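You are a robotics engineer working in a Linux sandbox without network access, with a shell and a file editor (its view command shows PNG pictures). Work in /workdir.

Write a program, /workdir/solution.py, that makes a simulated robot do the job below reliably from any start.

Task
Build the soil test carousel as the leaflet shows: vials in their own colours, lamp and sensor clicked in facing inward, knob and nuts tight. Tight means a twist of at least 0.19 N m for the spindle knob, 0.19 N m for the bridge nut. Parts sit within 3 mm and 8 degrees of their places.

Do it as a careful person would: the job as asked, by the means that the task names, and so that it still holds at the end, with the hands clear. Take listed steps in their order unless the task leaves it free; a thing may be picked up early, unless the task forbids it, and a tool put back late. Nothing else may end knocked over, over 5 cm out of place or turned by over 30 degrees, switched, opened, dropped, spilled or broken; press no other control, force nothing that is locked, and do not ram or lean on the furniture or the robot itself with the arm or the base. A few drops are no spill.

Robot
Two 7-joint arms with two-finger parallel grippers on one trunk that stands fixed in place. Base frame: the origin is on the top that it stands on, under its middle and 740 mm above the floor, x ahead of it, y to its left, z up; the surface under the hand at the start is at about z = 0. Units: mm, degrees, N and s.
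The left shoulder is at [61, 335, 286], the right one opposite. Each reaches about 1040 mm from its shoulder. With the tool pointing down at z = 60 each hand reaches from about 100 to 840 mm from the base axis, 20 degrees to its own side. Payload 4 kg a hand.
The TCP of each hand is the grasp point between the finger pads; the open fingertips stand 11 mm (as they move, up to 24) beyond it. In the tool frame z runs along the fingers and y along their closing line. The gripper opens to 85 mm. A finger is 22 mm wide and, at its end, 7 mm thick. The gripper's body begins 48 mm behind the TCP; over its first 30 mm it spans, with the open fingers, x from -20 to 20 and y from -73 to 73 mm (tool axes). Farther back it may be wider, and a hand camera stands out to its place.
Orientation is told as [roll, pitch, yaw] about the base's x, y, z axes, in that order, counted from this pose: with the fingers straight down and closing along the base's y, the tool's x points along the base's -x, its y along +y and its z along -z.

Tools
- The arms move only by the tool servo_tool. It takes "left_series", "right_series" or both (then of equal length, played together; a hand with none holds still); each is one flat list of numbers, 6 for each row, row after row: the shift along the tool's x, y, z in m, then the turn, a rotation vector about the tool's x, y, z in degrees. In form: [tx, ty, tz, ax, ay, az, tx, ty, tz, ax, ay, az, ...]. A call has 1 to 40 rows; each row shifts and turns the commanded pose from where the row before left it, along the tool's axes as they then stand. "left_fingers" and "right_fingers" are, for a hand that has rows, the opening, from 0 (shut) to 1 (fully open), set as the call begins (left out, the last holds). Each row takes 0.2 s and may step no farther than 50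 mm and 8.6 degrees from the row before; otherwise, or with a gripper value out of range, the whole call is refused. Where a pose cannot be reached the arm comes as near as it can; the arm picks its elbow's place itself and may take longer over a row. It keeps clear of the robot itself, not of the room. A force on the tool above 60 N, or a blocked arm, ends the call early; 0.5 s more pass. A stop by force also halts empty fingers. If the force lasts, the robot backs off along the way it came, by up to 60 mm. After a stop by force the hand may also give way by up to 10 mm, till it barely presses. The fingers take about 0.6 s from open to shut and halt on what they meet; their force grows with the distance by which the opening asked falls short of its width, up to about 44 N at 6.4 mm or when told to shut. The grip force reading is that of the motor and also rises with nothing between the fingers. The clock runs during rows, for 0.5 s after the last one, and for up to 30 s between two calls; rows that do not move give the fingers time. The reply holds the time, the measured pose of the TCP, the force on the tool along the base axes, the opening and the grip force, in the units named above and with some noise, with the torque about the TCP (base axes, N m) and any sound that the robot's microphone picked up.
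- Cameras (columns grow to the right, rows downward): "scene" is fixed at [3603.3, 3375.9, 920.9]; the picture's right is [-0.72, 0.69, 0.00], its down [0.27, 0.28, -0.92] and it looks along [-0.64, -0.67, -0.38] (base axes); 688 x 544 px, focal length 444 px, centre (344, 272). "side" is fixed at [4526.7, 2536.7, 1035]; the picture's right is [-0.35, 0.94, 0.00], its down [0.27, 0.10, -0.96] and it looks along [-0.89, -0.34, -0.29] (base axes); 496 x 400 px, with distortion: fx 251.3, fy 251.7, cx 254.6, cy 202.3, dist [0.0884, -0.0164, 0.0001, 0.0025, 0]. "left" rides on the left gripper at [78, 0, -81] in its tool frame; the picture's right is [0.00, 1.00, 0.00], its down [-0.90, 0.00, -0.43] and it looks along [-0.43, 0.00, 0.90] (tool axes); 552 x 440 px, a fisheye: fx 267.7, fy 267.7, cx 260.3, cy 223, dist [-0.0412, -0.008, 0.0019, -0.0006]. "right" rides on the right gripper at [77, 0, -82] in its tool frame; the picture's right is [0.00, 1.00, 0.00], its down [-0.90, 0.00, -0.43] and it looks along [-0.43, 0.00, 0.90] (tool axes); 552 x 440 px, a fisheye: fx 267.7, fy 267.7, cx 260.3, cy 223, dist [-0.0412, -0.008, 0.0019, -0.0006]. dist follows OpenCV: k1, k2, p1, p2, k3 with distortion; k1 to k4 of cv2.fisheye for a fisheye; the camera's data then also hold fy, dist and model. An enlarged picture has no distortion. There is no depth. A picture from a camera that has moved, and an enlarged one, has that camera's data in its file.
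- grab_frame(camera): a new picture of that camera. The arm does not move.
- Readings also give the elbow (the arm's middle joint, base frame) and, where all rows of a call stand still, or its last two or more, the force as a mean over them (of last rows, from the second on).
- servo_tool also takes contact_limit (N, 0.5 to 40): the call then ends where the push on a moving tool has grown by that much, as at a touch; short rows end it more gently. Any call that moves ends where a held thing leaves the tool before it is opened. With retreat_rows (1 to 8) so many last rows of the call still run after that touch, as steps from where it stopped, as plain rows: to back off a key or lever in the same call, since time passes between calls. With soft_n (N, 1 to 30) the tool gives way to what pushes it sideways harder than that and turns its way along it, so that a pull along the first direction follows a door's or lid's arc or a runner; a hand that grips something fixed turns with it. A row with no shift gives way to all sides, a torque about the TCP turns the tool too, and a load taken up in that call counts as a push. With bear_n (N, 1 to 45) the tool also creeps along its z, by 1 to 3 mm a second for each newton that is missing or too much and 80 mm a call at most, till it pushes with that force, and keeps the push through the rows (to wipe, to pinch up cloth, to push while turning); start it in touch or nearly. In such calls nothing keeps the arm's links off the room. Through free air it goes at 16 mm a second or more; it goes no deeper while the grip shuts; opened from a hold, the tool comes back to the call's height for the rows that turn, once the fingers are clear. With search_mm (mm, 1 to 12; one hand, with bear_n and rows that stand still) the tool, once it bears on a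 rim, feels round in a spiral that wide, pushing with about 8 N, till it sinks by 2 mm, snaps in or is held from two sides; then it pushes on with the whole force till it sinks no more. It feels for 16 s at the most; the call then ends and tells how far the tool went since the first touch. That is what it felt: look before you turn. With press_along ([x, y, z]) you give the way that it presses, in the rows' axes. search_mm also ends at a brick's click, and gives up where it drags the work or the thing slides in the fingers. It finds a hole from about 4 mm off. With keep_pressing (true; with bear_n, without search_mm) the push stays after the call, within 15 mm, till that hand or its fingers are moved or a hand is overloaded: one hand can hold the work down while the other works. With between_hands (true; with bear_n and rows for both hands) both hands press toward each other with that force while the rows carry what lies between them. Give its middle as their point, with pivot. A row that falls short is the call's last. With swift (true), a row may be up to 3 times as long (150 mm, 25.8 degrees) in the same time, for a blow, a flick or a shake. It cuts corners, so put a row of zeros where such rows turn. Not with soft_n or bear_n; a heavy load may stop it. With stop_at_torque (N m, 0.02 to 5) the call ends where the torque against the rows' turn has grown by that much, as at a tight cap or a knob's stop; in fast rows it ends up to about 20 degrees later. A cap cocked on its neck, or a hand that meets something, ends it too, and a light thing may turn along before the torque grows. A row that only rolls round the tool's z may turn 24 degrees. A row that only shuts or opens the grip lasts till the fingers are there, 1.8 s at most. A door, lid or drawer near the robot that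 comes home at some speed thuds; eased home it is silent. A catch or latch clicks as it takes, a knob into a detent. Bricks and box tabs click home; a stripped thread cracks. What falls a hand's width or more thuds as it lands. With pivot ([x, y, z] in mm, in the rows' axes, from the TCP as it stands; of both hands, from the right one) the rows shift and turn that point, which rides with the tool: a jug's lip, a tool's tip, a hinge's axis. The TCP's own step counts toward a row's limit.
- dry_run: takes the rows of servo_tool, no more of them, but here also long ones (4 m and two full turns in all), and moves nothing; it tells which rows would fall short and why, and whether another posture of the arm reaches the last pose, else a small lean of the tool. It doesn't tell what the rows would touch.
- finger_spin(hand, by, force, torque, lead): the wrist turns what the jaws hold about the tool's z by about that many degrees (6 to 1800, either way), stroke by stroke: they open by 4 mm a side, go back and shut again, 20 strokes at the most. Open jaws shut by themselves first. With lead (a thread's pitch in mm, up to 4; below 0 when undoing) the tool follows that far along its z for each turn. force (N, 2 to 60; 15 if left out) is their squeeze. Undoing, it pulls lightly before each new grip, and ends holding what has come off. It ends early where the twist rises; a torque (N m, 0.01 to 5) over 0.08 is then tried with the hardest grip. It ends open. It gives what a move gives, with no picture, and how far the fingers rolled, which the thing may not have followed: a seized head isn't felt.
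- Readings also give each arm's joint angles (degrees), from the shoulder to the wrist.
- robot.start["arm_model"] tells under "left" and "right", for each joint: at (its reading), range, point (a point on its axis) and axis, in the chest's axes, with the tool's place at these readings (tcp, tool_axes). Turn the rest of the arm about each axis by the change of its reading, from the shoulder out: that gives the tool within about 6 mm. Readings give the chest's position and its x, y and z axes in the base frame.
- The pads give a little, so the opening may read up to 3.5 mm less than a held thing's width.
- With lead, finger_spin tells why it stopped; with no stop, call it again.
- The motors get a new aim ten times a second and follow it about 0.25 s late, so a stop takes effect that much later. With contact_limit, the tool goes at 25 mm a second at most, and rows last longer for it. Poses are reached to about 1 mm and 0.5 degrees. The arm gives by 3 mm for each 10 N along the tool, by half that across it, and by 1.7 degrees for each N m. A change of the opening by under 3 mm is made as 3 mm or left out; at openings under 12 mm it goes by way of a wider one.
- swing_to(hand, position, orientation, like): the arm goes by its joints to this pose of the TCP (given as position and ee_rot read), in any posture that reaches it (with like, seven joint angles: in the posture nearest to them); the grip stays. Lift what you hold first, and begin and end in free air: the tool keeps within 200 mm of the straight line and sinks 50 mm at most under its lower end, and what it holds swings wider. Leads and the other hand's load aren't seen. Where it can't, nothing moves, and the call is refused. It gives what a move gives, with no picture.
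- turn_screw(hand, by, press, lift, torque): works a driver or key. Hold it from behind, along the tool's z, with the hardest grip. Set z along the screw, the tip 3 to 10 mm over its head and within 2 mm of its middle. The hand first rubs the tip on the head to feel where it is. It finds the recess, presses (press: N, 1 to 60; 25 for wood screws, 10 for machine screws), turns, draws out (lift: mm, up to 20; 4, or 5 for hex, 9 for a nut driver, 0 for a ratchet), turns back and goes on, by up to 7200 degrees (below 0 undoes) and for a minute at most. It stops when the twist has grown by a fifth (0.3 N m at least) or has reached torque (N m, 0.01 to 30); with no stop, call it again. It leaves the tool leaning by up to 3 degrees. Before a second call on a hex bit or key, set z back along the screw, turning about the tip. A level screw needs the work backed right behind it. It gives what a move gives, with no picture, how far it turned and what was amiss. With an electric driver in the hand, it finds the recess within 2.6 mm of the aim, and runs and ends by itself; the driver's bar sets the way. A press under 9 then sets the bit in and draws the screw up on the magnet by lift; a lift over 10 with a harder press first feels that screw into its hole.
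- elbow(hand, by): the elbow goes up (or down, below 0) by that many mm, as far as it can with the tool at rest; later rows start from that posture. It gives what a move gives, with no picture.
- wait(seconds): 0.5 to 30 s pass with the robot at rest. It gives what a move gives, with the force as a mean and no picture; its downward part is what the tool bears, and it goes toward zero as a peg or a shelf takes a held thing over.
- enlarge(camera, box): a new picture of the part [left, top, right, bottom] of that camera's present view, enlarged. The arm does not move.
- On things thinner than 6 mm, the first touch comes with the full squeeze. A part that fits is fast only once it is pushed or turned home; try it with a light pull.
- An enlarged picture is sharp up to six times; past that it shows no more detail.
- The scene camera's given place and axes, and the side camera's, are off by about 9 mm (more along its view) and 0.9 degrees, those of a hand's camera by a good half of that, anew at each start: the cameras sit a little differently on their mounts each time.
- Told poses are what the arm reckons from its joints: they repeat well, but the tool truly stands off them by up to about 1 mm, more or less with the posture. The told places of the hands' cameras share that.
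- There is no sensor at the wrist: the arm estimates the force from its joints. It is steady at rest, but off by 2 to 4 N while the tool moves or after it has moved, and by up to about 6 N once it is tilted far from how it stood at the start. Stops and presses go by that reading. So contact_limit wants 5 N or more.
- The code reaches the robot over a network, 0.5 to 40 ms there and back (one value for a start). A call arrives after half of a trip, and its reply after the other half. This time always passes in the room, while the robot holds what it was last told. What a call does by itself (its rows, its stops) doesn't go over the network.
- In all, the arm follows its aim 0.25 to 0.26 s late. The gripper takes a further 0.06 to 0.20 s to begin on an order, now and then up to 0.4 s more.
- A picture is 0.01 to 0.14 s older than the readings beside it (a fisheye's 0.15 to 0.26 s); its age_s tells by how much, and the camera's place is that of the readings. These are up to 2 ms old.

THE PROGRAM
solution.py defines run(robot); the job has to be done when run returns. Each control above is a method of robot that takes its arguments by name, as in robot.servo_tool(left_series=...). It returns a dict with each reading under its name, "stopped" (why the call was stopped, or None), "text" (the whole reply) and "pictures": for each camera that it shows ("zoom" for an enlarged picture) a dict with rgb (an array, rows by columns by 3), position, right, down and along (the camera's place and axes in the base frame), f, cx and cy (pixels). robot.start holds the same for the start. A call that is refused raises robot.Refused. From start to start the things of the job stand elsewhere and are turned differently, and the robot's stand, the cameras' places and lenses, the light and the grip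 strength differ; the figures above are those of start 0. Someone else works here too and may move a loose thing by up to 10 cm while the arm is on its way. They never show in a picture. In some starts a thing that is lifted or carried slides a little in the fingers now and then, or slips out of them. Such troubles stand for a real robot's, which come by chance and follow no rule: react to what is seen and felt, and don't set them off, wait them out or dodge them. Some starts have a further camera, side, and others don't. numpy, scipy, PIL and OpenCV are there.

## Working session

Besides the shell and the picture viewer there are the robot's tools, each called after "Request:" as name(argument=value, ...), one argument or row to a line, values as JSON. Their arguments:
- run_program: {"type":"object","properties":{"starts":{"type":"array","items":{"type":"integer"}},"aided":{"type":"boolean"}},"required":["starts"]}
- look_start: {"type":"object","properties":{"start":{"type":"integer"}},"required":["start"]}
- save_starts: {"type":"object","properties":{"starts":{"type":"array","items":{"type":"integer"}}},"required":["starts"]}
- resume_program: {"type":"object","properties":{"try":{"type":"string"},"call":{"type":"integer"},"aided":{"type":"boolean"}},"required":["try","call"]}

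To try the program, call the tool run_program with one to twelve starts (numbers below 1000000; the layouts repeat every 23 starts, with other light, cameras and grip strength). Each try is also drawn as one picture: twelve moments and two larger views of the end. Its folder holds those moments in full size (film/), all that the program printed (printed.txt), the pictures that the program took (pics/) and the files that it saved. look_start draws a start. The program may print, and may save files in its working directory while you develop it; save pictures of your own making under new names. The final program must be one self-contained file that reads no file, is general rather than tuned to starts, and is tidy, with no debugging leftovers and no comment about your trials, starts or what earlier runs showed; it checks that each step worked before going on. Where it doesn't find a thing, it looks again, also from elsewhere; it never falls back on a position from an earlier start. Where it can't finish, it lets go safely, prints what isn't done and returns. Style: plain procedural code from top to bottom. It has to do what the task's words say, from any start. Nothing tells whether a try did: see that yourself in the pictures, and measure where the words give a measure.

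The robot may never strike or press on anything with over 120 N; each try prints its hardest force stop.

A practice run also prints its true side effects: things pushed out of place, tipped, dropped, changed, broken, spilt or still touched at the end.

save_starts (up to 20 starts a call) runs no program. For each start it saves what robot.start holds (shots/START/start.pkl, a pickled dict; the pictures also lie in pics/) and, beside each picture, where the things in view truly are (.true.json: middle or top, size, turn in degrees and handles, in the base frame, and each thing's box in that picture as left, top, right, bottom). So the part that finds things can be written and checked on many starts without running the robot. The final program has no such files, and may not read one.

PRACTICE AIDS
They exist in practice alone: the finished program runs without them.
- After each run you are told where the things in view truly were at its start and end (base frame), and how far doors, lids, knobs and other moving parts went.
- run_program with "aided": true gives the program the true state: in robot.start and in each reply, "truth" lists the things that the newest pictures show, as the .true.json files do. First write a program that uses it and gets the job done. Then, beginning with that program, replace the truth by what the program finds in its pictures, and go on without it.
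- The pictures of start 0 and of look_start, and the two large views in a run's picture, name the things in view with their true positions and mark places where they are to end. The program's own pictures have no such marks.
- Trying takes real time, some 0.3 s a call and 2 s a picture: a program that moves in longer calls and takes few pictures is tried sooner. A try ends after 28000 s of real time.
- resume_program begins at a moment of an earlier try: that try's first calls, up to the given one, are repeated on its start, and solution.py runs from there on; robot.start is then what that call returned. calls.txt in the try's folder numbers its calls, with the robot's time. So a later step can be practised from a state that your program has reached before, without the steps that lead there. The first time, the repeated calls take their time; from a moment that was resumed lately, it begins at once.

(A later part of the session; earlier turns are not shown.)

Request:
run_program(
  starts=[6,1],
)

```text
start 6: the program ran to its end; ended at 1647 s after 908 calls; force stops 0; side effects: none; picture: runs/013_start6/film.png
truly, at the start (base frame, mm): spindle bearing middle [654.0, -157.0, 17.0], turned 4.0 degrees; vial carousel middle [413.0, -206.0, 35.0], turned -21.0 degrees; red vial middle [409.0, 260.0, 37.0], turned 157.0 degrees; orange vial middle [470.0, 394.0, 26.0], turned -177.0 degrees; yellow vial middle [520.0, 198.0, 37.0], turned 92.0 degrees; green vial middle [580.0, 318.0, 37.0], turned -115.0 degrees; blue vial middle [417.0, 133.0, 37.0], turned 94.0 degrees; purple vial middle [526.0, 163.0, 37.0], turned -149.0 degrees; long spacer middle [400.0, -315.0, 52.0], turned 90.0 degrees; long spacer middle [400.0, 315.0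, 52.0], turned 90.0 degrees; funnel bridge middle [475.0, 228.0, 29.0], turned 90.0 degrees; feed funnel middle [367.0, 158.0, 37.0], turned -178.0 degrees; spindle knob middle [625.0, 6.0, 23.0], turned -46.0 degrees; test lamp middle [649.0, -351.0, 26.0], turned -64.0 degrees; colour sensor middle [616.0, 396.0, 16.0], turned 136.0 degrees; bridge nut middle [601.0, -255.0, 23.0], turned -33.0 degrees
truly, at the end (base frame, mm): spindle bearing middle [488.0, 0.0, 32.0], turned -81.0 degrees; vial carousel middle [488.0, 0.0, 62.0], turned 89.0 degrees; red vial middle [450.0, 1.0, 68.0], turned -91.0 degrees; orange vial middle [470.0, 35.0, 68.0], turned 88.0 degrees; yellow vial middle [508.0, 34.0, 68.0], turned -120.0 degrees; green vial middle [527.0, 0.0, 68.0], turned -92.0 degrees; blue vial middle [507.0, -33.0, 68.0], turned -110.0 degrees; purple vial middle [468.0, -34.0, 68.0], turned 57.0 degrees; long spacer middle [449.0, -74.0, 67.0], turned 100.0 degrees; long spacer middle [400.0, 315.0, 52.0], turned 90.0 degrees; funnel bridge middle [475.0, 228.0, 29.0], turned 90.0 degrees; feed funnel middle [367.0, 158.0, 37.0], turned -178.0 degrees; spindle knob middle [488.0, 0.0, 98.0], turned 124.0 degrees; test lamp middle [514.0, -75.0, 53.0], turned 90.0 degrees; colour sensor middle [513.0, 76.0, 53.0], turned 90.0 degrees; bridge nut middle [601.0, -255.0, 23.0], turned -33.0 degrees
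Not done: spacer 1, spacer 2, bridge, nut 1, nut 2, funnel.
calls 908 time 1647.1 cpu 109

start 1: the program ran to its end; ended at 1066 s after 639 calls; force stops 1, the hardest at 63 N; side effects: none; picture: runs/013_start1/film.png
truly, at the start (base frame, mm): spindle bearing middle [774.0, -296.0, 12.0], turned -174.0 degrees; vial carousel middle [538.0, -397.0, 35.0], turned -15.0 degrees; red vial middle [612.0, 198.0, 26.0], turned 146.0 degrees; orange vial middle [465.0, 64.0, 37.0], turned -36.0 degrees; yellow vial middle [457.0, -45.0, 37.0], turned 9.0 degrees; green vial middle [643.0, 102.0, 37.0], turned -103.0 degrees; blue vial middle [622.0, -17.0, 37.0], turned -21.0 degrees; purple vial middle [501.0, 29.0, 37.0], turned 152.0 degrees; long spacer middle [500.0, -515.0, 52.0], turned 90.0 degrees; long spacer middle [500.0, 115.0, 52.0], turned 90.0 degrees; funnel bridge middle [575.0, 28.0, 29.0], turned 90.0 degrees; feed funnel middle [483.0, 174.0, 26.0], turned 162.0 degrees; spindle knob middle [517.0, -559.0, 23.0], turned -135.0 degrees; test lamp middle [657.0, -422.0, 26.0], turned -110.0 degrees; colour sensor middle [663.0, 145.0, 24.0], turned -50.0 degrees; bridge nut middle [696.0, -544.0, 23.0], turned -117.0 degrees
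truly, at the end (base frame, mm): spindle bearing middle [604.0, -490.0, 95.0], turned -70.0 degrees; vial carousel middle [596.0, -615.0, 30.0], turned -69.0 degrees; red vial middle [612.0, 198.0, 26.0], turned 146.0 degrees; orange vial middle [466.0, 64.0, 37.0], turned -36.0 degrees; yellow vial middle [458.0, -45.0, 37.0], turned 9.0 degrees; green vial middle [644.0, 102.0, 37.0], turned -103.0 degrees; blue vial middle [623.0, -17.0, 37.0], turned -21.0 degrees; purple vial middle [502.0, 29.0, 37.0], turned 152.0 degrees; long spacer middle [500.0, -515.0, 52.0], turned 75.0 degrees; long spacer middle [501.0, 115.0, 52.0], turned 90.0 degrees; funnel bridge middle [576.0, 28.0, 29.0], turned 90.0 degrees; feed funnel middle [483.0, 174.0, 26.0], turned 162.0 degrees; spindle knob middle [517.0, -609.0, 13.0], turned 142.0 degrees; test lamp middle [657.0, -424.0, 25.0], turned -177.0 degrees; colour sensor middle [664.0, 145.0, 24.0], turned -49.0 degrees; bridge nut middle [697.0, -544.0, 23.0], turned -116.0 degrees
Not done: bearing, carousel, knob, green vial, yellow vial, orange vial, red vial, purple vial, blue vial, lamp, sensor, spacer 1, spacer 2, bridge, nut 1, nut 2, funnel.
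calls 639 time 1065.7 cpu 70
```

```bash
cd /workdir; grep -v "  search" runs/013_start6/log.txt | cut -c1-260 | head -150
```

```text
[38 65s] mount left [2.56 7.79 2.02] [ 0.41 -0.01 -0.55]
[38 65s] mount right [ 1.58 -6.2  -0.59] [-0.03  0.05 -0.13]
[38 65s] plate [488.21  -0.5    0.  ] [-0.   -0.    0.11] board [488.06  -0.5   -0.  ]
[38 65s] FIND ['bearing', 'carousel', 'knob'] None
[174 285s] MOVE bearing right seat cost 0.9 lean 0/0 w33/48 grasp [ 0.   0.  25.4] from (166.8,-156.8,23.5 t180.0) to (-0.0,0.0,26.0 t0.0) cpu 46
[177 290s]   fit still_there 72/116 d [-0.95 -0.53 -0.  ] rot [-0.1  0.2 -0. ]
[178 290s]     r {'contact_limit': 10} [ 166.2 -157.    61.9] [0.0, 0.0, -154.6] F [-1.2, 1.1, -0.1] w 48.2  
[179 291s]     r {'contact_limit': 10} [ 166.5 -157.4   37.1] [0.0, -0.1, -154.6] F [-1.6, 0.8, 2.2] w 48.2  
[184 296s]     r {} [ 167.  -156.    37.1] [0.1, 0.1, -154.6] F [1.6, 0.4, 2.7] w 33.1  
[188 302s]   fit measured_grasp 57/110 d [-1.46 -0.29 -0.16] rot [-0.2  0.2 -0. ]
[188 302s]   fit measured_grasp 56/111 d [-2.1  -0.29  0.37] rot [-0.1 -0.1 -0. ]
[189 302s]   fit insert 101/193 d [ 0.45  0.15 -0.08] rot [-0.  -0.  -0.1]
[192 304s]     r {'contact_limit': 7} [  1.1  -2.8 107.3] [0.0, -0.4, 121.2] F [-0.7, 1.7, 1.7] w 33.1 stopped in row 9 (right hand): F~ was asked; the commanded pose now l 
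[193 306s]     r {'bear_n': 10} [  1.2  -2.8 107.3] [0.0, -0.4, 121.2] F [-2.9, -1.5, 8.7] w 33.1  
[194 312s]     r {'bear_n': 20, 'search_mm': 3} [ -0.1  -4.1 102.4] [-3.0, -1.9, 120.9] F [1.3, 1.2, -1.2] w 33.1 stopped in row 5 (right hand): it sank and bears again, or is held from two sides; the commanded pose is now t the right tool went since the first
[195 322s]     r {'bear_n': 45} [ 0.8 -3.6 50. ] [-2.6, -1.7, 120.9] F [-11.7, -6.9, 44.4] w 33.1  
[195 328s]   insert bearing True (0.9,-1.0,24.8 t2.9)
[204 340s]   fit follow_plate 23/60 d [ 0.09 -0.32 -0.  ] rot [ 0. -0.  0.]
[204 340s]   misfit bearing [0.3 1.4 0. ]
[204 340s] The bearing sits.
[204 340s] MOVE carousel right seat cost 0.4 lean 0/0 w26/41 grasp [-0.  0. 52.] from (-75.4,-205.1,10.9 t0.0) to (0.0,-0.0,38.0 t0.0) cpu 48
[207 346s]   fit still_there 340/466 d [0.74 0.51 0.05] rot [-0.2 -0.  -0. ]
[208 346s]     r {'contact_limit': 10} [ -75.9 -205.1   88. ] [0.0, 0.0, 129.1] F [-0.2, 1.8, 1.4] w 41.0  
[209 347s]     r {'contact_limit': 10} [ -75.7 -205.    62.6] [0.0, 0.0, 129.1] F [-0.5, -0.5, -1.6] w 41.0  
[213 352s]     r {} [ -75.5 -205.4   63.1] [-0.1, 0.0, 129.2] F [-0.9, -0.2, -2.9] w 26.6  
[217 359s]   fit measured_grasp 264/394 d [ 0.6  -0.13 -0.12] rot [-0.1 -0.2  0. ]
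[217 359s]   fit measured_grasp 267/394 d [ 0.73 -0.13 -0.34] rot [-0.1 -0.1  0. ]
[218 359s]   fit insert 171/258 d [-0.24 -1.1  -0.03] rot [-0. -0. -0.]
[224 364s]     r {'contact_limit': 7} [-1.5 -0.2 90.9] [0.0, 0.1, -119.9] F [-0.8, 1.1, 2.0] w 26.6  
[225 369s]     r {'bear_n': 30} [-0.8  0.3 89.7] [0.2, 0.3, -119.9] F [-7.0, -3.8, 28.0] w 26.6  
[225 371s]   insert carousel True (-0.3,0.9,37.8 t0.3)
[234 382s]   fit follow_plate 212/326 d [-0.72  0.04  0.  ] rot [-0.   0.  -0.1]
[234 382s]   misfit carousel [0.2 0.2 0.2]
[234 382s] The carousel sits.
[234 382s] MOVE knob right seat cost 0.5 lean 0/0 w25/40 grasp [ 0.   0.  32.1] from (137.9,5.0,12.3 t0.0) to (0.0,0.0,86.0 t0.0) cpu 51
[237 390s]   fit still_there 43/72 d [ 1.98 -1.31  0.07] rot [ 0.  -0.5  0.2]
[238 390s]     r {'contact_limit': 10} [137.8   4.5  68.8] [-0.2, 0.1, -98.5] F [-1.2, 1.1, -1.1] w 39.6  
[239 391s]     r {'contact_limit': 10} [137.5   4.6  43.8] [-0.2, 0.1, -98.4] F [-0.3, 2.1, 2.0] w 39.6  
[243 395s]     r {} [137.8   4.8  44.8] [-0.2, 0.1, -98.5] F [-1.5, 0.5, -0.3] w 25.6  
[247 402s]   fit measured_grasp 35/80 d [ 2.43 -0.04  0.31] rot [ 0.1  0.1 -0. ]
[247 402s]   fit measured_grasp 40/78 d [ 1.73 -0.06  1.86] rot [ 0.1 -1.   0.1]
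[248 402s]   fit insert 114/185 d [ 0.68 -0.16 -0.06] rot [-0. -0. -0.]
[250 404s]     r {'contact_limit': 7} [ -1.    1.1 125.2] [0.1, 0.3, 130.9] F [0.2, -2.2, 4.6] w 25.6  
[250 405s]   insert knob True (0.7,-0.9,92.8 t0.4)
[251 405s]     r {'by': 1800, 'force': 15, 'torque': 0.3, 'lead': 1.0} [ -0.5   0.6 124.9] [-0.6, -0.5, 20.3] F [0.6, 2.3, -0.5] w 38.2  fingers rolled: 830.0 | strokes: 6
[252 466s]     r {'by': 1800, 'force': 15, 'torque': 0.3, 'lead': 1.0} [ -0.9   0.2 125.1] [-0.1, 0.2, 19.5] F [0.7, 1.3, -0.7] w 37.4  fingers rolled: 900.0 | strokes: 6
[253 537s]     r {'by': 1800, 'force': 15, 'torque': 0.3, 'lead': 1.0} [ -1.    0.9 124.6] [0.6, 0.2, 135.7] F [-2.4, 0.6, 0.2] w 38.2 the twist at the wrist rose to the torque asked for fingers rolled: 450.0 | strokes: 5
[262 599s]   fit follow_plate 45/67 d [ 0.25 -0.41  0.  ] rot [-0.   0.   0.1]
[262 599s]   misfit knob [ 0.5 -0.1  0. ]
[262 599s] The knob sits.
[262 599s] MOVE green vial left seat cost 0.9 lean 0/0 w18/33 grasp [ 0.   0.  44.4] from (93.5,319.3,11.2 t0.0) to (39.1,0.0,41.2 t0.0) cpu 55
[266 614s]   fit still_there 88/139 d [-0.   -0.95  0.01] rot [-0.  -0.3 -0. ]
[267 614s]     l {'contact_limit': 10} [ 93.  318.5  80.2] [0.1, 0.0, 142.2] F [3.5, -1.8, 1.3] w 33.5  
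[268 616s]     l {'contact_limit': 10} [ 93.7 318.5  54.8] [0.1, 0.0, 142.2] F [2.1, -0.2, -0.6] w 33.5  
[273 621s]     l {} [ 93.4 319.3  56.4] [0.0, 0.1, 142.2] F [1.2, -0.8, 0.5] w 17.3  
[277 627s]   fit measured_grasp 47/123 d [ 0.74 -0.27  0.08] rot [-0.3 -1.3  0. ]
[277 627s]   fit measured_grasp 44/123 d [ 1.08 -0.19 -0.38] rot [-0.2 -1.9 -0. ]
[278 627s]   fit insert 146/217 d [ 0.69 -0.84  0.04] rot [-0.  -0.   0.5]
[284 632s]     l {'contact_limit': 7} [38.8  0.  86.6] [-0.2, 0.6, 165.2] F [-0.6, 2.0, 4.0] w 17.3  
[284 635s]   insert green vial True (39.4,0.2,42.1 t0.7)
[293 645s]   fit follow_plate 57/90 d [0.52 0.73 0.  ] rot [ 0.   0.  -0.1]
[293 645s]   misfit green vial [1.1 0.6 0. ]
[293 645s] The green vial sits.
[293 645s] MOVE yellow vial left seat cost 0.6 lean 0/0 w18/33 grasp [ 0.   0.  48.4] from (33.1,198.1,10.8 t0.0) to (19.7,33.9,41.2 t0.0) cpu 57
[296 650s]   fit still_there 93/138 d [-0.39  0.1  -0.01] rot [-0.1 -0.4 -0. ]
[297 650s]     l {'contact_limit': 10} [ 33.3 197.9  83.7] [0.1, 0.3, 94.7] F [-0.3, 0.1, -0.2] w 33.1  
[298 652s]     l {'contact_limit': 10} [ 33.9 198.2  58.7] [0.1, 0.3, 94.8] F [2.1, -1.2, 1.8] w 33.1  
[300 654s]     l {} [ 33.1 198.   58.8] [0.0, 0.0, 94.8] F [1.9, -0.1, 0.2] w 17.6  
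[304 663s]   fit measured_grasp 58/144 d [ 0.21 -0.05 -0.01] rot [-0.3  0.   0. ]
[304 663s]   fit measured_grasp 54/142 d [ 4.28 -0.   -6.75] rot [-0.2 -2.3 -0. ]
[305 663s]   fit insert 115/175 d [ 0.34 -0.38 -0.  ] rot [-0.  -0.   0.5]
[308 665s]     l {'contact_limit': 7} [20.1 33.7 89.4] [-0.2, -0.3, -118.3] F [0.8, -2.2, 0.8] w 17.6  
[308 667s]   insert yellow vial True (20.0,33.7,41.0 t0.3)
[317 677s]   fit follow_plate 74/121 d [0.51 0.07 0.  ] rot [ 0.   0.  -0.1]
[317 677s]   misfit yellow vial [1.2 0.9 0. ]
[317 677s] The yellow vial sits.
[317 677s] MOVE orange vial left seat cost 0.6 lean 0/0 w18/33 grasp [ 0.   0.  48.4] from (-15.5,394.7,-0.4 t0.0) to (-19.3,34.0,41.2 t0.0) cpu 60
[320 684s]   fit still_there 82/139 d [-0.68 -0.07 -0.03] rot [-0. -0. -0.]
[321 684s]     l {'contact_limit': 10} [-15.8 395.4  73.4] [0.0, 0.0, -139.6] F [-0.3, 0.3, 0.0] w 32.8  
[322 686s]     l {'contact_limit': 10} [-16.  394.6  48.5] [0.0, 0.0, -139.6] F [2.7, -0.1, -1.4] w 32.8  
[327 691s]     l {} [-16.1 394.6  48.4] [0.0, 0.0, -139.6] F [3.5, 1.1, -0.2] w 17.3  
[331 698s]   fit measured_grasp 39/124 d [-0.3  -0.27 -0.01] rot [-0.4  0.2  0. ]
[331 698s]   fit measured_grasp 42/125 d [-0.73 -0.28  0.64] rot [-0.5  0.6  0. ]
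[332 698s]   fit insert 201/288 d [-0.16  0.03  0.  ] rot [-0.   0.   0.7]
[335 701s]     l {'contact_limit': 7} [-18.9  33.3  90.3] [-0.2, -0.3, 126.3] F [1.8, -2.9, 5.0] w 17.3  
[335 703s]   insert orange vial True (-19.0,33.8,41.9 t0.3)
[344 713s]   fit follow_plate 49/92 d [-0.29  0.5   0.  ] rot [0.  0.  0.2]
[344 713s]   misfit orange vial [1.4 0.8 0. ]
[344 713s] The orange vial sits.
[344 713s] MOVE red vial left seat cost 0.6 lean 0/0 w18/33 grasp [ 0.   0.  51.4] from (-77.9,260.3,10.9 t0.0) to (-38.9,0.3,41.2 t0.0) cpu 64
[347 721s]   fit still_there 99/138 d [ 0.11 -0.12 -0.01] rot [-0.  -0.3  0.2]
[348 721s]     l {'contact_limit': 10} [-78.5 260.6  86.7] [0.2, 0.0, 92.9] F [1.4, 0.7, 1.4] w 32.8  
[349 722s]     l {'contact_limit': 10} [-77.9 260.4  62.2] [0.2, 0.0, 92.9] F [2.5, -0.6, -0.2] w 32.8  
[350 724s]     l {} [-77.9 260.4  62.2] [0.2, 0.0, 92.9] F [2.1, -0.7, 0.1] w 17.6  
[354 731s]   fit measured_grasp 68/143 d [ 1.05 -0.24  0.06] rot [-0.3 -0.6 -0. ]
[354 731s]   fit measured_grasp 67/142 d [ 1.66 -0.2  -0.86] rot [-0.2 -1.1  0. ]
[355 731s]   fit insert 184/276 d [-0.39  0.33 -0.03] rot [-0.  -0.   0.6]
[358 734s]     l {'contact_limit': 7} [-40.1  -0.3  93.2] [-0.4, 0.7, -154.9] F [0.3, -0.2, 2.6] w 17.6  
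[358 736s]   insert red vial True (-39.0,0.7,41.7 t0.1)
[367 746s]   fit follow_plate 31/47 d [-0.51  0.03  0.  ] rot [ 0. -0.  0.]
[367 746s]   misfit red vial [1.1 0.7 0. ]
[367 746s] The red vial sits.
[367 746s] MOVE purple vial left seat cost 0.6 lean 0/0 w18/33 grasp [ 0.   0.  48.4] from (39.2,162.4,10.4 t0.0) to (-19.5,-33.5,41.2 t0.0) cpu 67
[370 753s]   fit still_there 80/134 d [ 0.24 -0.73 -0.02] rot [-0.2 -0.2 -0.5]
[371 753s]     l {'contact_limit': 10} [ 40.  162.2  83.9] [-0.1, -0.1, -134.6] F [1.0, 0.7, 0.2] w 32.4  
[372 755s]     l {'contact_limit': 10} [ 39.6 162.3  58.7] [-0.1, -0.1, -134.6] F [-0.1, -0.8, 0.2] w 32.8  
[377 760s]     l {} [ 39.3 162.7  58.8] [-0.1, -0.1, -134.6] F [1.5, 0.6, -0.2] w 17.3  
[381 769s]   fit measured_grasp 38/124 d [-1.85 -0.18 -0.19] rot [-0.4  0.6  0. ]
[381 769s]   fit measured_grasp 44/124 d [-1.57 -0.22 -1.06] rot [-0.2 -0.5 -0. ]
[382 769s]   fit insert 133/204 d [ 0.82 -0.67 -0.01] rot [-0.  -0.   0.6]
[384 770s]     l {'contact_limit': 7} [-20.5 -35.7  89.6] [-0.3, 0.4, 70.3] F [1.7, 2.3, 3.9] w 17.3  
[384 772s]   insert purple vial True (-19.7,-34.4,42.2 t0.1)
[393 782s]   fit follow_plate 57/92 d [ 0.31 -0.32  0.  ] rot [-0.   0.   0.2]
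[393 782s]   misfit purple vial [1.1 1.  0. ]
[393 782s] The purple vial sits.
[393 782s] MOVE blue vial right seat cost 1.0 lean 10/10 w18/33 grasp [-4.2  0.  46. ] from (-70.8,133.1,10.7 t0.0) to (19.5,-33.7,41.2 t0.0) cpu 70
[398 801s]   fit still_there 88/133 d [0.83 0.68 0.15] rot [-0.1 -0.5 -0.1]
[399 801s]     r {'contact_limit': 10} [-72.8 135.8  81.2] [-0.1, 9.9, 139.4] F [0.8, -0.4, 2.0] w 32.8  
[400 803s]     r {'contact_limit': 10} [-72.9 135.4  56.1] [-0.1, 9.9, 139.4] F [-2.4, 0.7, 1.8] w 32.8  
[403 806s]     r {} [-73.9 135.5  56.6] [-0.1, 9.9, 139.4] F [-1.1, 2.4, 0.1] w 17.3  
[407 815s]   fit measured_grasp 54/121 d [-0.63 -0.28 -0.13] rot [-0.4 -0.1 -0.1]
[407 815s]   fit measured_grasp 56/121 d [ 0.15 -0.29 -1.23] rot [-0.4 -0.6 -0. ]
[408 815s]   fit insert 158/229 d [ 0.17 -2.17  0.07] rot [-0.1  0.   0.3]
[411 818s]     r {'contact_limit': 7} [ 20.1 -37.6  87.2] [-0.6, 10.0, -64.8] F [-0.5, 1.0, -0.4] w 17.3  
[411 820s]   insert blue vial True (18.0,-34.6,41.2 t0.2)
[420 830s]   fit follow_plate 68/110 d [-1.14 -0.45  0.  ] rot [ 0.  -0.  -0.3]
[420 830s]   misfit blue vial [ 0.2 -0.2  0. ]
[420 830s] The blue vial sits.
[420 830s] MOVE lamp right lying cost 8.8 lean 1/0 w30/45 grasp [ 0.  21.7 22. ] from (137.8,-339.3,23.3 t89.5) to (-2.8,-237.2,22.9 t90.0) cpu 74
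[423 836s]   fit still_there 105/176 d [0.47 0.67 0.  ] rot [-0.1  0.6 -0.1]
[424 836s]     r {'contact_limit': 10} [ 158.2 -349.    69.9] [0.0, 0.7, 153.5] F [-0.8, 0.9, -0.4] w 45.4  
[425 837s]     r {'contact_limit': 10} [ 157.7 -348.8   44.9] [0.0, 0.7, 153.5] F [0.8, 0.9, 1.4] w 45.4  
[430 842s]     r {} [ 156.5 -348.8   45.4] [0.0, 0.7, 153.5] F [-0.4, 1.3, 1.4] w 29.9  
[434 847s]   fit measured_grasp 64/154 d [ 0.69 -0.41  0.05] rot [-0.3 -0.9 -0.9]
[434 847s]   fit measured_grasp 59/154 d [ 0.81 -0.32 -0.09] rot [-0.3 -0.9 -0.7]
[436 849s]     r {'contact_limit': 5} [   7.5 -255.4   45.3] [-0.1, 0.8, 119.4] F [1.1, 0.7, 0.7] w 29.9 stopped in row 8 (right hand): F~ was asked; the commanded pose now l 
[445 861s] MOVE lamp right upright cost 5.8 lean 44/45 w30/45 grasp [ 0. 14. 36.] from (-3.0,-236.1,22.4 t89.3) to (60.4,-207.5,10.7 t0.0) cpu 76
[448 868s]   fit still_there 105/163 d [-0.59 -0.4   0.37] rot [-0.  -0.9 -0.2]
[449 868s]     r {'contact_limit': 10} [  14.3 -267.5   61.8] [0.1, -44.3, 119.4] F [1.2, 2.2, 1.6] w 45.4  
[450 870s]     r {'contact_limit': 10} [  14.2 -267.6   35.8] [0.1, -44.4, 119.4] F [2.2, 1.4, 1.4] w 45.4  
[455 875s]     r {} [  15.1 -266.6   37. ] [0.1, -44.3, 119.4] F [1.2, 0.8, 0.5] w 29.9  
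[459 884s]   fit measured_grasp 48/61 d [ 1.28 -0.12 -0.06] rot [-0.2 -1.3 -0.3]
[459 884s]   fit measured_grasp 56/70 d [ 2.15 -0.12 -0.  ] rot [-0.3  0.6 -0.4]
[461 885s]     r {'contact_limit': 5} [  60.3 -223.5   47.5] [-0.6, 44.3, -90.6] F [-0.9, 3.2, 1.7] w 29.9 stopped in row 6 (right hand): F~ was asked; the commanded pose now l 
[470 899s] MOVE lamp right seat cost 1.0 lean 10/10 w30/45 grasp [-0.   2.9 62.5] from (60.9,-210.4,11.5 t0.0) to (26.2,-78.0,26.0 t0.0) cpu 78
[473 903s]   fit still_there 109/163 d [ 1.49 -0.45 -0.27] rot [ 0.  -0.1 -0.2]
[474 903s]     r {'contact_limit': 10} [  60.9 -213.3   98.5] [0.3, -10.1, 90.0] F [-0.2, 1.9, 0.4] w 45.4  
[475 904s]     r {'contact_limit': 10} [  61.4 -212.9   73.9] [0.0, -10.2, 89.7] F [2.0, -0.3, -0.1] w 45.4  
[478 908s]     r {} [  60.8 -213.4   73.8] [0.1, -10.1, 89.8] F [-0.8, 1.6, 0.3] w 29.9  
[482 917s]   fit measured_grasp 77/151 d [ 0.82 -0.18  0.09] rot [-0.3  0.3 -0.1]
```

```bash
cd /workdir; cut -c1-260 runs/013_start1/log.txt | sed -n 1,90p
```

```text
[38 62s] mount left [-1.12 -5.04  7.65] [ 0.16 -0.56 -0.22]
[38 62s] mount right [ 1.87 -1.89 -0.01] [-0.2  -0.17 -0.32]
[38 62s] plate [ 587.33 -200.57    0.01] [-0.    0.    0.06] board [ 586.87 -200.33    0.  ]
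[38 62s] FIND ['bearing', 'carousel', 'knob'] None
[68 108s]   search carousel 10 (-51.2,-196.4,11.2 t0.0) [0.66 0.64] 302.0
[68 108s]   search funnel 10 (-104.7,374.4,-0.4 t0.0) [0.67 0.68] 76.2
[68 108s]   search lamp 10 (73.3,-247.1,22.6 t89.5) [0.66 0.7 ] 22.7
[68 108s]   search sensor 10 (92.7,325.4,19.6 t77.8) [0.72 0.69] 11.0
[68 108s]   search bridge 10 (-13.0,228.1,32.3 t180.0) [0.82 0.64] 300.7
[68 108s]   search green vial 10 (55.4,302.3,10.4 t0.0) [0.52 0.64] 120.4
[68 108s]   search yellow vial 10 (-131.2,155.0,11.3 t0.0) [0.39 0.63] 115.1
[68 108s]   search orange vial 10 (-123.0,264.3,10.9 t0.0) [0.49 0.67] 112.3
[68 108s]   search red vial 10 (24.4,398.4,-0.6 t0.0) [0.45 0.67] 63.1
[68 108s]   search purple vial 10 (-87.1,229.0,10.1 t0.0) [0.58 0.64] 118.7
[68 108s]   search blue vial 10 (34.1,183.0,10.2 t0.0) [0.21 0.61] 132.0
[68 108s]   search knob 10 (-72.5,-358.8,10.2 t0.0) [0.73 0.8 ] 147.0
[68 108s]   search bearing 10 (183.1,-96.3,4.5 t18.3) [0.29 0.51] 119.0
[68 108s]   search nut 1 10 (106.9,-343.6,10.6 t0.0) [0.4 0.7] 33.3
[68 108s]   search nut 2 10 (161.9,382.4,-2.3 t0.0) [0.19 0.72] 131.9
[68 108s]   search spacer 1 10 (-89.1,-314.3,11.3 t0.0) [0.32 0.68] 146.2
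[68 108s]   search spacer 2 10 (-87.7,315.2,10.0 t0.0) [0.43 0.64] 133.9
[74 142s]   search red vial 2 (24.9,398.3,-0.7 t0.0) [0.53 0.64] 69.5
[81 160s]   search nut 2 2 (161.7,382.0,0.1 t0.0) [0.43 0.45] 29.0
[87 169s]   search funnel 2 (-104.4,374.6,-0.5 t0.0) [0.94 0.76] 110.4
[93 179s]   search sensor 2 (92.6,325.2,20.9 t77.5) [0.83 0.72] 16.9
[99 188s]   search spacer 2 2 (-87.2,315.7,10.5 t0.0) [0.33 0.55] 121.8
[105 196s]   search green vial 2 (55.5,302.3,11.0 t0.0) [0.52 0.61] 60.4
[111 204s]   search orange vial 2 (-122.5,264.4,10.4 t0.0) [0.71 0.68] 76.4
[117 213s]   search purple vial 2 (-86.5,228.9,10.9 t0.0) [0.65 0.64] 65.7
[123 220s]   search bridge 2 (-12.5,228.2,32.9 t180.0) [0.88 0.56] 295.6
[129 228s]   search blue vial 2 (34.8,183.5,10.4 t0.0) [0.47 0.62] 63.7
[135 236s]   search yellow vial 2 (-130.6,155.6,10.7 t0.0) [0.54 0.69] 66.4
[143 256s]   search bearing 2 (183.8,-95.8,4.3 t22.1) [0.48 0.57] 128.4
[149 263s]   search carousel 2 (-50.7,-196.5,11.3 t0.0) [0.8  0.74] 327.8
[155 272s]   search lamp 2 (74.0,-247.5,23.5 t90.6) [0.72 0.58] 7.6
[161 281s]   search spacer 1 2 (-88.4,-313.7,92.2 t180.0) [0.41 0.63] 130.1
[167 290s]   search nut 1 2 (107.1,-344.1,10.8 t0.0) [0.62 0.53] 31.3
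[173 298s]   search knob 2 (-71.8,-357.9,11.0 t0.0) [0.85 0.66] 45.7
[173 298s] MOVE bearing right upright cost 4.9 lean 8/30 w33/48 grasp [-5.5  0.  27.6] from (183.8,-95.8,4.3 t22.1) to (19.2,-289.8,11.0 t0.0) cpu 46
[176 303s]   fit still_there 64/96 d [-1.57  0.04 -0.24] rot [ 0.  -0.1  0.1]
[177 303s]     r {'contact_limit': 10} [189.2 -96.2  56.5] [0.0, 7.8, 179.2] F [-0.4, -0.4, -0.9] w 48.5  
[178 304s]     r {'contact_limit': 10} [189.2 -96.3  31.5] [0.0, 7.8, 179.2] F [-0.9, -0.3, 0.5] w 48.5  
[183 309s]     r {} [188.5 -95.9  31.9] [0.0, 7.9, 179.2] F [-0.8, 0.1, -0.3] w 33.6  
[187 317s]   fit measured_grasp 48/96 d [-0.67 -0.02 -0.16] rot [-0.  -0.2 -0. ]
[187 317s]   fit measured_grasp 61/96 d [ 1.03 -0.2  -2.61] rot [-0.1 -1.2 -0.1]
[189 319s]     r {'contact_limit': 5} [  19.6 -284.6   37.1] [-0.2, 30.9, 90.1] F [-2.6, -0.1, 1.3] w 33.6 stopped in row 8 (right hand): F~ was asked; the commanded pose now l 
[197 332s]   search bearing 2 (19.4,-289.6,23.3 t180.0) [0.64 0.64] 143.6
[197 332s] MOVE bearing right seat cost 0.9 lean 0/0 w33/48 grasp [ 0.   0.  25.4] from (19.4,-289.6,23.3 t180.0) to (-0.0,0.0,26.0 t0.0) cpu 47
[200 334s]   fit still_there 69/116 d [ 0.79 -0.4   0.02] rot [0.1 0.3 0.1]
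[201 334s]     r {'contact_limit': 10} [  19.5 -289.4   61.9] [0.2, -0.1, -164.3] F [0.1, 0.4, 0.1] w 48.1  
[202 335s]     r {'contact_limit': 10} [  19.1 -289.2   36. ] [0.1, -0.1, -164.3] F [0.5, 0.5, -0.7] w 48.1  
[207 340s]     r {} [  18.7 -289.6   36.9] [0.2, 0.0, -164.3] F [-0.2, 1.6, 0.0] w 34.0  
[211 347s]   fit measured_grasp 58/116 d [ 1.32 -0.15  0.11] rot [-0.  -0.1  0. ]
[211 347s]   fit measured_grasp 60/116 d [ 1.69 -0.15 -0.23] rot [-0.  -0.  -0.1]
[212 347s]   fit insert 73/148 d [ 0.52  0.08 -0.07] rot [ 0.  -0.   0.1]
[218 352s]     r {'contact_limit': 7} [ -0.3   0.7 107.2] [0.1, -0.1, 90.7] F [-1.8, -0.7, -0.2] w 34.0 stopped in row 9 (right hand): F~ was asked; the commanded pose now l 
[219 355s]     r {'bear_n': 10} [ -0.3   0.7 107.2] [0.0, -0.2, 90.7] F [-5.4, -1.1, 10.1] w 34.0  
[220 360s]     r {'bear_n': 20, 'search_mm': 3} [ -1.    0.2 106.7] [-1.8, -1.3, 89.8] F [-1.3, 0.5, 1.2] w 34.0 stopped in row 5 (right hand): it sank and bears again, or is held from two sides; the commanded pose is now t the right tool went since the first 
[221 369s]     r {'bear_n': 45} [ 0.8  0.9 54.8] [-3.2, -2.0, 89.9] F [-15.9, -1.8, 44.1] w 32.5  
[221 375s]   insert bearing False (2.3,0.5,29.3 t3.8)
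[225 385s]   fit measured_grasp 13/101 d [-0.23 -0.02 -0.01] rot [-0.   0.8 -0. ]
[225 385s]   fit measured_grasp 14/108 d [-12.58  -0.01   9.61] rot [  0.  -17.7   0.1]
[226 385s]   fit insert 12/181 d [ 0.08 -0.95  0.  ] rot [ 0.  -0.  -0.1]
[232 390s]     r {'contact_limit': 7} [-0.1 -1.2 56.4] [-0.1, -0.8, -134.4] F [-0.3, -0.8, -10.7] w 31.9 stopped in row 25 (right hand): F~ was asked; the commanded pose now  
[233 396s]     r {'bear_n': 10} [-0.  -1.3 56.4] [0.0, -0.8, -134.4] F [-0.6, -0.6, -1.6] w 31.9  
[234 398s]     r {'bear_n': 20, 'search_mm': 3} [-6.9  3.8 57.3] [0.3, -0.6, -135.3] F [-3.6, -6.2, -2.9] w 31.5  the right tool went since the first touch: [-7.0, 5.1, 0.7]
[235 407s]     r {'bear_n': 45} [-6.6  4.2 57. ] [0.2, 0.2, -135.2] F [-17.4, -9.7, 32.1] w 31.5  
[235 410s]   insert bearing False (-5.8,5.1,31.5 t0.9)
[239 419s]   fit measured_grasp 11/101 d [-0.19 -0.03 -0.02] rot [-0.  -0.1  0. ]
[239 419s]   fit measured_grasp 14/110 d [-6.23  0.01  5.15] rot [ 0.  -6.  -0.1]
[242 424s]   fit measured_grasp 16/106 d [-0.   -0.01  0.  ] rot [-0.   0.2 -0. ]
[242 424s]   fit measured_grasp 16/103 d [ 3.18  0.02 -9.47] rot [ 0.  13.5 -0.3]
[243 424s]   fit insert 11/176 d [ 0.75 -0.4   0.07] rot [-0.  0.  0.]
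[249 430s]     r {'contact_limit': 7} [ 2.8  4.  61. ] [0.5, 4.6, -134.2] F [-0.2, 4.2, -8.9] w 31.5  
[250 436s]     r {'bear_n': 10} [ 3.2  3.6 57.8] [0.4, 4.8, -134.2] F [-0.3, 3.5, -3.7] w 31.5  
[251 438s]     r {'bear_n': 45} [ 3.5  3.8 57.7] [0.4, 5.6, -134.1] F [-15.8, -0.8, 32.7] w 31.5  
[251 440s]   insert bearing True (1.7,1.8,26.6 t0.7)
[260 453s]   fit follow_plate 17/56 d [ 0.25 -0.27  0.  ] rot [-0.  -0.  -0.1]
[260 453s]   search bearing 2 (-7.4,-4.2,39.8 t180.0) [0.01 0.19] 84.0
[263 461s]   fit follow_plate 19/64 d [0.35 0.51 0.  ] rot [-0.   0.  -0.1]
[263 461s]   search bearing 3 None [0 0] 0.0
[263 461s] FIND ['bearing'] [ 588.91 -198.75   32.62]
[272 474s]   search bearing 3 (1.2,3.2,73.4 t9.6) [0.25 0.6 ] 127.1
[278 483s]   fit follow_plate 13/86 d [1.33 1.13 0.  ] rot [ 0. -0. -0.]
[278 483s]   search bearing 2 (1.8,2.1,77.9 t9.5) [0.22 0.62] 130.2
[278 483s]   misfit bearing [ 2.6 51.8  9.5]
[278 483s] MOVE bearing right seat cost 0.9 lean 9/0 w33/48 grasp [ 0.   0.  25.4] from (1.8,2.1,77.9 t9.5) to (-0.0,0.0,26.0 t0.0) cpu 51
[281 491s]   fit still_there 65/116 d [ 1.02 -0.12  0.14] rot [ 0.1  0.  -0. ]
[282 491s]     r {'contact_limit': 10} [ -4.6   2.1 126.9] [-6.8, 6.7, 111.3] F [-1.2, 0.4, 1.1] w 48.5  
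[283 492s]     r {'contact_limit': 10} [ -2.3   3.3 101.8] [-6.8, 6.7, 111.3] F [0.0, 0.4, 1.5] w 48.5  
```

```bash
cd /workdir; awk -F'[][ ]' '$2>=482' runs/013_start6/log.txt | grep -v "contact_limit': 10" | cut -c1-230 | head -75
```

```text
[482 917s]   fit measured_grasp 77/151 d [ 0.82 -0.18  0.09] rot [-0.3  0.3 -0.1]
[482 917s]   fit measured_grasp 77/151 d [ 0.9  -0.19  0.08] rot [-0.3  0.6 -0.1]
[483 917s]   fit insert 67/111 d [-0.17 -0.78 -0.04] rot [ 0.  -0.   0.1]
[485 919s]     r {'contact_limit': 7} [ 25.5 -76.   91.2] [-0.1, -10.3, -89.9] F [-0.6, -0.4, 5.2] w 29.9  
[486 920s]     r {'bear_n': 10} [ 25.6 -75.8  91.1] [-0.2, -10.3, -89.9] F [-1.7, -1.1, 9.9] w 29.9  
[487 922s]     r {'bear_n': 20, 'search_mm': 3} [ 26.5 -76.3  91.1] [-0.7, -9.9, -90.6] F [-5.1, 3.4, 6.0] w 29.9  the right tool went since the first touch: [0.7, -0.6, 0.0]
[488 939s]     r {'bear_n': 45} [ 26.1 -75.4  90. ] [-0.3, -10.3, -90.0] F [-18.3, -1.2, 44.7] w 29.9  heard: snap
[488 941s]   insert lamp True (25.8,-77.7,27.3 t0.0)
[497 953s]   fit follow_plate 84/151 d [-0.38 -0.07  0.  ] rot [ 0.  -0.   0.1]
[497 953s]   search lamp 2 (26.4,-77.9,27.7 t0.0) [0.76 0.76] 23.2
[497 953s]   misfit lamp [0.2 1.7 0.1]
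[497 953s] The lamp sits.
[497 953s] MOVE sensor left lying cost 11.0 lean 23/20 w52/67 grasp [19.7 -6.4 26. ] from (110.4,378.4,14.7 t89.6) to (8.6,-286.0,25.9 t90.0) cpu 82
[501 969s]   fit still_there 46/96 d [-1.52 -1.69  0.59] rot [-0.5  2.   1.5]
[508 975s]     l {} [134.6 390.9  33.3] [-0.2, -23.0, 136.4] F [-0.8, 1.4, 2.0] w 51.8  
[512 984s]   fit measured_grasp 38/93 d [-1.05 -0.03 -0.17] rot [ 0.1  0.7 -0. ]
[512 984s]   fit measured_grasp 50/91 d [ 0.36 -0.23 -2.48] rot [-0.5  0.5  0.2]
[514 986s]     l {'contact_limit': 5} [   3.1 -260.7   43.1] [-0.3, 19.6, -179.8] F [1.7, 2.1, 1.7] w 51.8 stopped in row 10 (left hand): F~ was asked; the commanded pose now l 
[523 997s]   search sensor 2 (8.5,-285.9,26.0 t89.8) [0.89 0.69] 36.0
[523 997s] MOVE sensor left upright cost 6.0 lean 38/52 w29/44 grasp [13.3  2.5 50.4] from (8.5,-285.9,26.0 t89.8) to (61.2,-207.3,10.7 t0.0) cpu 84
[526 1004s]   fit still_there 58/83 d [ 1.07 -0.22  0.73] rot [0.2 0.3 0.5]
[531 1009s]     l {} [  10.7 -235.8   39.2] [-0.4, 37.7, 90.1] F [2.6, 0.3, -1.8] w 28.8  
[535 1017s]   fit measured_grasp 55/84 d [0.37 0.1  0.06] rot [-0.1 -1.4  0.3]
[535 1017s]   fit measured_grasp 55/84 d [0.34 0.1  0.06] rot [-0.1 -1.7  0.3]
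[537 1018s]     l {'contact_limit': 5} [  49.  -210.1   62.6] [-0.6, -50.8, 0.6] F [2.6, 0.5, 2.6] w 28.8 stopped in row 9 (left hand): F~ was asked; the commanded pose now li 
[546 1032s]   search sensor 2 (61.2,-207.7,11.4 t0.0) [0.81 0.71] 14.9
[546 1032s] MOVE sensor right seat cost 1.2 lean 0/0 w30/45 grasp [ 0.  -0.  62.7] from (61.2,-207.7,11.4 t0.0) to (26.2,78.0,26.0 t0.0) cpu 86
[550 1047s]   fit still_there 67/88 d [ 0.19 -1.36 -0.04] rot [-0.   0.   0.2]
[557 1053s]     r {} [  60.9 -207.6   74.3] [0.0, 0.2, -88.9] F [1.5, 1.9, -0.2] w 29.9  
[561 1059s]   fit measured_grasp 46/82 d [ 0.46 -0.17  0.11] rot [ 0.4 -0.5 -0.2]
[561 1059s]   fit measured_grasp 47/82 d [ 0.11 -0.15  0.62] rot [ 0.4 -0.1 -0.2]
[562 1059s]   fit insert 80/166 d [-0.09  0.1  -0.02] rot [-0.   0.   0.1]
[568 1064s]     r {'contact_limit': 7} [26.5 77.5 91.6] [0.5, 0.4, -90.4] F [0.7, 2.5, 1.5] w 29.9 stopped in row 5 (right hand): F~ was asked; the commanded pose now l 
[569 1066s]     r {'bear_n': 10} [26.9 77.8 91.4] [0.7, 0.5, -90.3] F [0.1, 1.4, 9.7] w 29.9  
[570 1068s]     r {'bear_n': 20, 'search_mm': 3} [25.1 75.5 91.1] [2.0, 3.8, -89.0] F [-1.1, -4.8, 7.4] w 29.9  the right tool went since the first touch: [-1.5, -2.6, -0.1]
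[571 1085s]     r {'bear_n': 45} [26.2 79.5 80.1] [1.7, 5.1, -90.1] F [-8.1, -9.1, 39.4] w 30.2  heard: snap
[571 1087s]   insert sensor True (27.8,85.4,17.5 t4.8)
[580 1098s]   fit follow_plate 58/113 d [ 0.37 -0.26 -0.  ] rot [-0.  -0.  -0.3]
[580 1098s]   search sensor 2 (26.4,78.8,27.1 t0.0) [0.73 0.62] 8.2
[580 1098s]   misfit sensor [0.9 1.1 0.2]
[580 1098s] The sensor sits.
[580 1098s] MOVE spacer 1 right seat cost 0.5 lean 0/0 w18/33 grasp [ 0.   0.  53.4] from (-89.6,-313.6,11.3 t0.0) to (-38.8,-74.0,26.0 t0.0) cpu 93
[583 1108s]   fit still_there 75/109 d [ 1.13 -0.27 -0.03] rot [-0.1 -0.2  0.1]
[587 1113s]     r {} [ -89.8 -313.8   65.1] [0.0, -0.1, 104.1] F [0.1, 1.7, -1.0] w 18.0  
[591 1120s]   fit measured_grasp 33/110 d [-0.94 -0.16 -0.26] rot [-0.1  2.1 -0. ]
[591 1120s]   fit measured_grasp 30/111 d [-3.83 -0.08  8.65] rot [ 0.1  8.9 -0. ]
[592 1120s]   fit insert 103/182 d [ 0.61 -0.79 -0.08] rot [-0.  -0.   0.1]
[596 1123s]     r {'contact_limit': 7} [-38.3 -72.4 179.8] [-0.3, -2.0, -125.4] F [0.9, 0.3, 1.0] w 18.0 stopped in row 3 (right hand): F~ was asked; the commanded pose now l 
[597 1124s]     r {'bear_n': 10} [-37.3 -72.2 179.8] [-0.3, -2.0, -125.4] F [-0.6, -0.7, 9.8] w 18.0  
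[598 1133s]     r {'bear_n': 10, 'search_mm': 3} [-41.2 -76.4 164.7] [-0.3, -0.9, -125.5] F [0.0, 2.0, 0.8] w 18.0 stopped in row 5 (right hand): it sank and bears again, or is held from two sides; the commanded pose is now t the 
[598 1143s]   insert spacer 1 False (-41.6,-76.4,111.6 t1.2)
[602 1148s]   fit measured_grasp 25/96 d [-0.35 -0.04 -0.07] rot [-0.   1.9 -0. ]
[602 1148s]   fit measured_grasp 29/96 d [ 2.15 -0.04 -0.46] rot [-0.   5.6  0.1]
[603 1148s]   fit insert 109/221 d [ 0.28 -0.83 -0.05] rot [ 0.  0. -0.]
[606 1151s]     r {'contact_limit': 7} [-37.7 -76.1 179.5] [-0.4, -3.9, 114.3] F [-1.8, 1.4, -0.1] w 18.0 stopped in row 3 (right hand): F~ was asked; the commanded pose now l 
[607 1152s]     r {'bear_n': 10} [-37.4 -75.5 179.4] [-0.6, -4.1, 114.3] F [-2.7, 1.3, 9.7] w 18.0  
[608 1160s]     r {'bear_n': 10, 'search_mm': 3} [-39.2 -75.1  98.4] [-1.1, -5.3, 113.9] F [-1.6, 0.1, -0.9] w 18.0  the right tool went since the first touch: [-1.9, 0.5, -81.3]
[608 1172s]   insert spacer 1 False (-39.5,-71.6,45.5 t1.6)
[612 1177s]   fit measured_grasp 29/97 d [ 1.16 -0.16  0.23] rot [ 0.3  0.5 -0. ]
[612 1177s]   fit measured_grasp 28/82 d [-9.06 -0.07  6.33] rot [ 0.6 19.2  0.4]
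[613 1177s]   fit insert 114/223 d [ 0.08 -0.28 -0.03] rot [0. 0. 0.]
[619 1182s]     r {'contact_limit': 7} [-38.9 -74.5  80.1] [0.2, -4.7, 114.5] F [-1.2, -1.6, 2.3] w 18.0  
[619 1190s]   insert spacer 1 True (-39.1,-73.1,26.8 t0.2)
[628 1200s]   fit follow_plate 49/79 d [0.22 0.37 0.  ] rot [-0.   0.   0.1]
[628 1200s]   search spacer 1 2 (-38.7,-74.5,25.3 t0.0) [0.09 0.54] 113.0
[631 1205s]   fit follow_plate 48/86 d [ 0.09 -0.27  0.  ] rot [-0.  0.  0.]
[631 1205s]   search spacer 1 3 (-39.0,-74.4,25.7 t0.0) [0.04 0.46] 107.6
[631 1205s] FIND ['spacer 1'] [448.7  -74.5   67.35]
[641 1226s]   search spacer 1 3 (-137.3,-174.7,8.1 t88.9) [-0.07  0.54] 102.6
[647 1235s]   search spacer 1 2 None [0 0] 0.0
[652 1252s]   search spacer 1 3 None [0 0] 0.0
[684 1304s]   search spacer 1 10 (-215.1,-168.5,109.4 t105.1) [0.09 0.32] 8.1
[690 1318s]   search spacer 1 2 None [0 0] 0.0
[694 1330s]   search spacer 1 3 None [0 0] 0.0
[780 1452s]   search spacer 1 28 (-185.1,-38.8,57.9 t46.4) [0.18 0.25] 9.6
```

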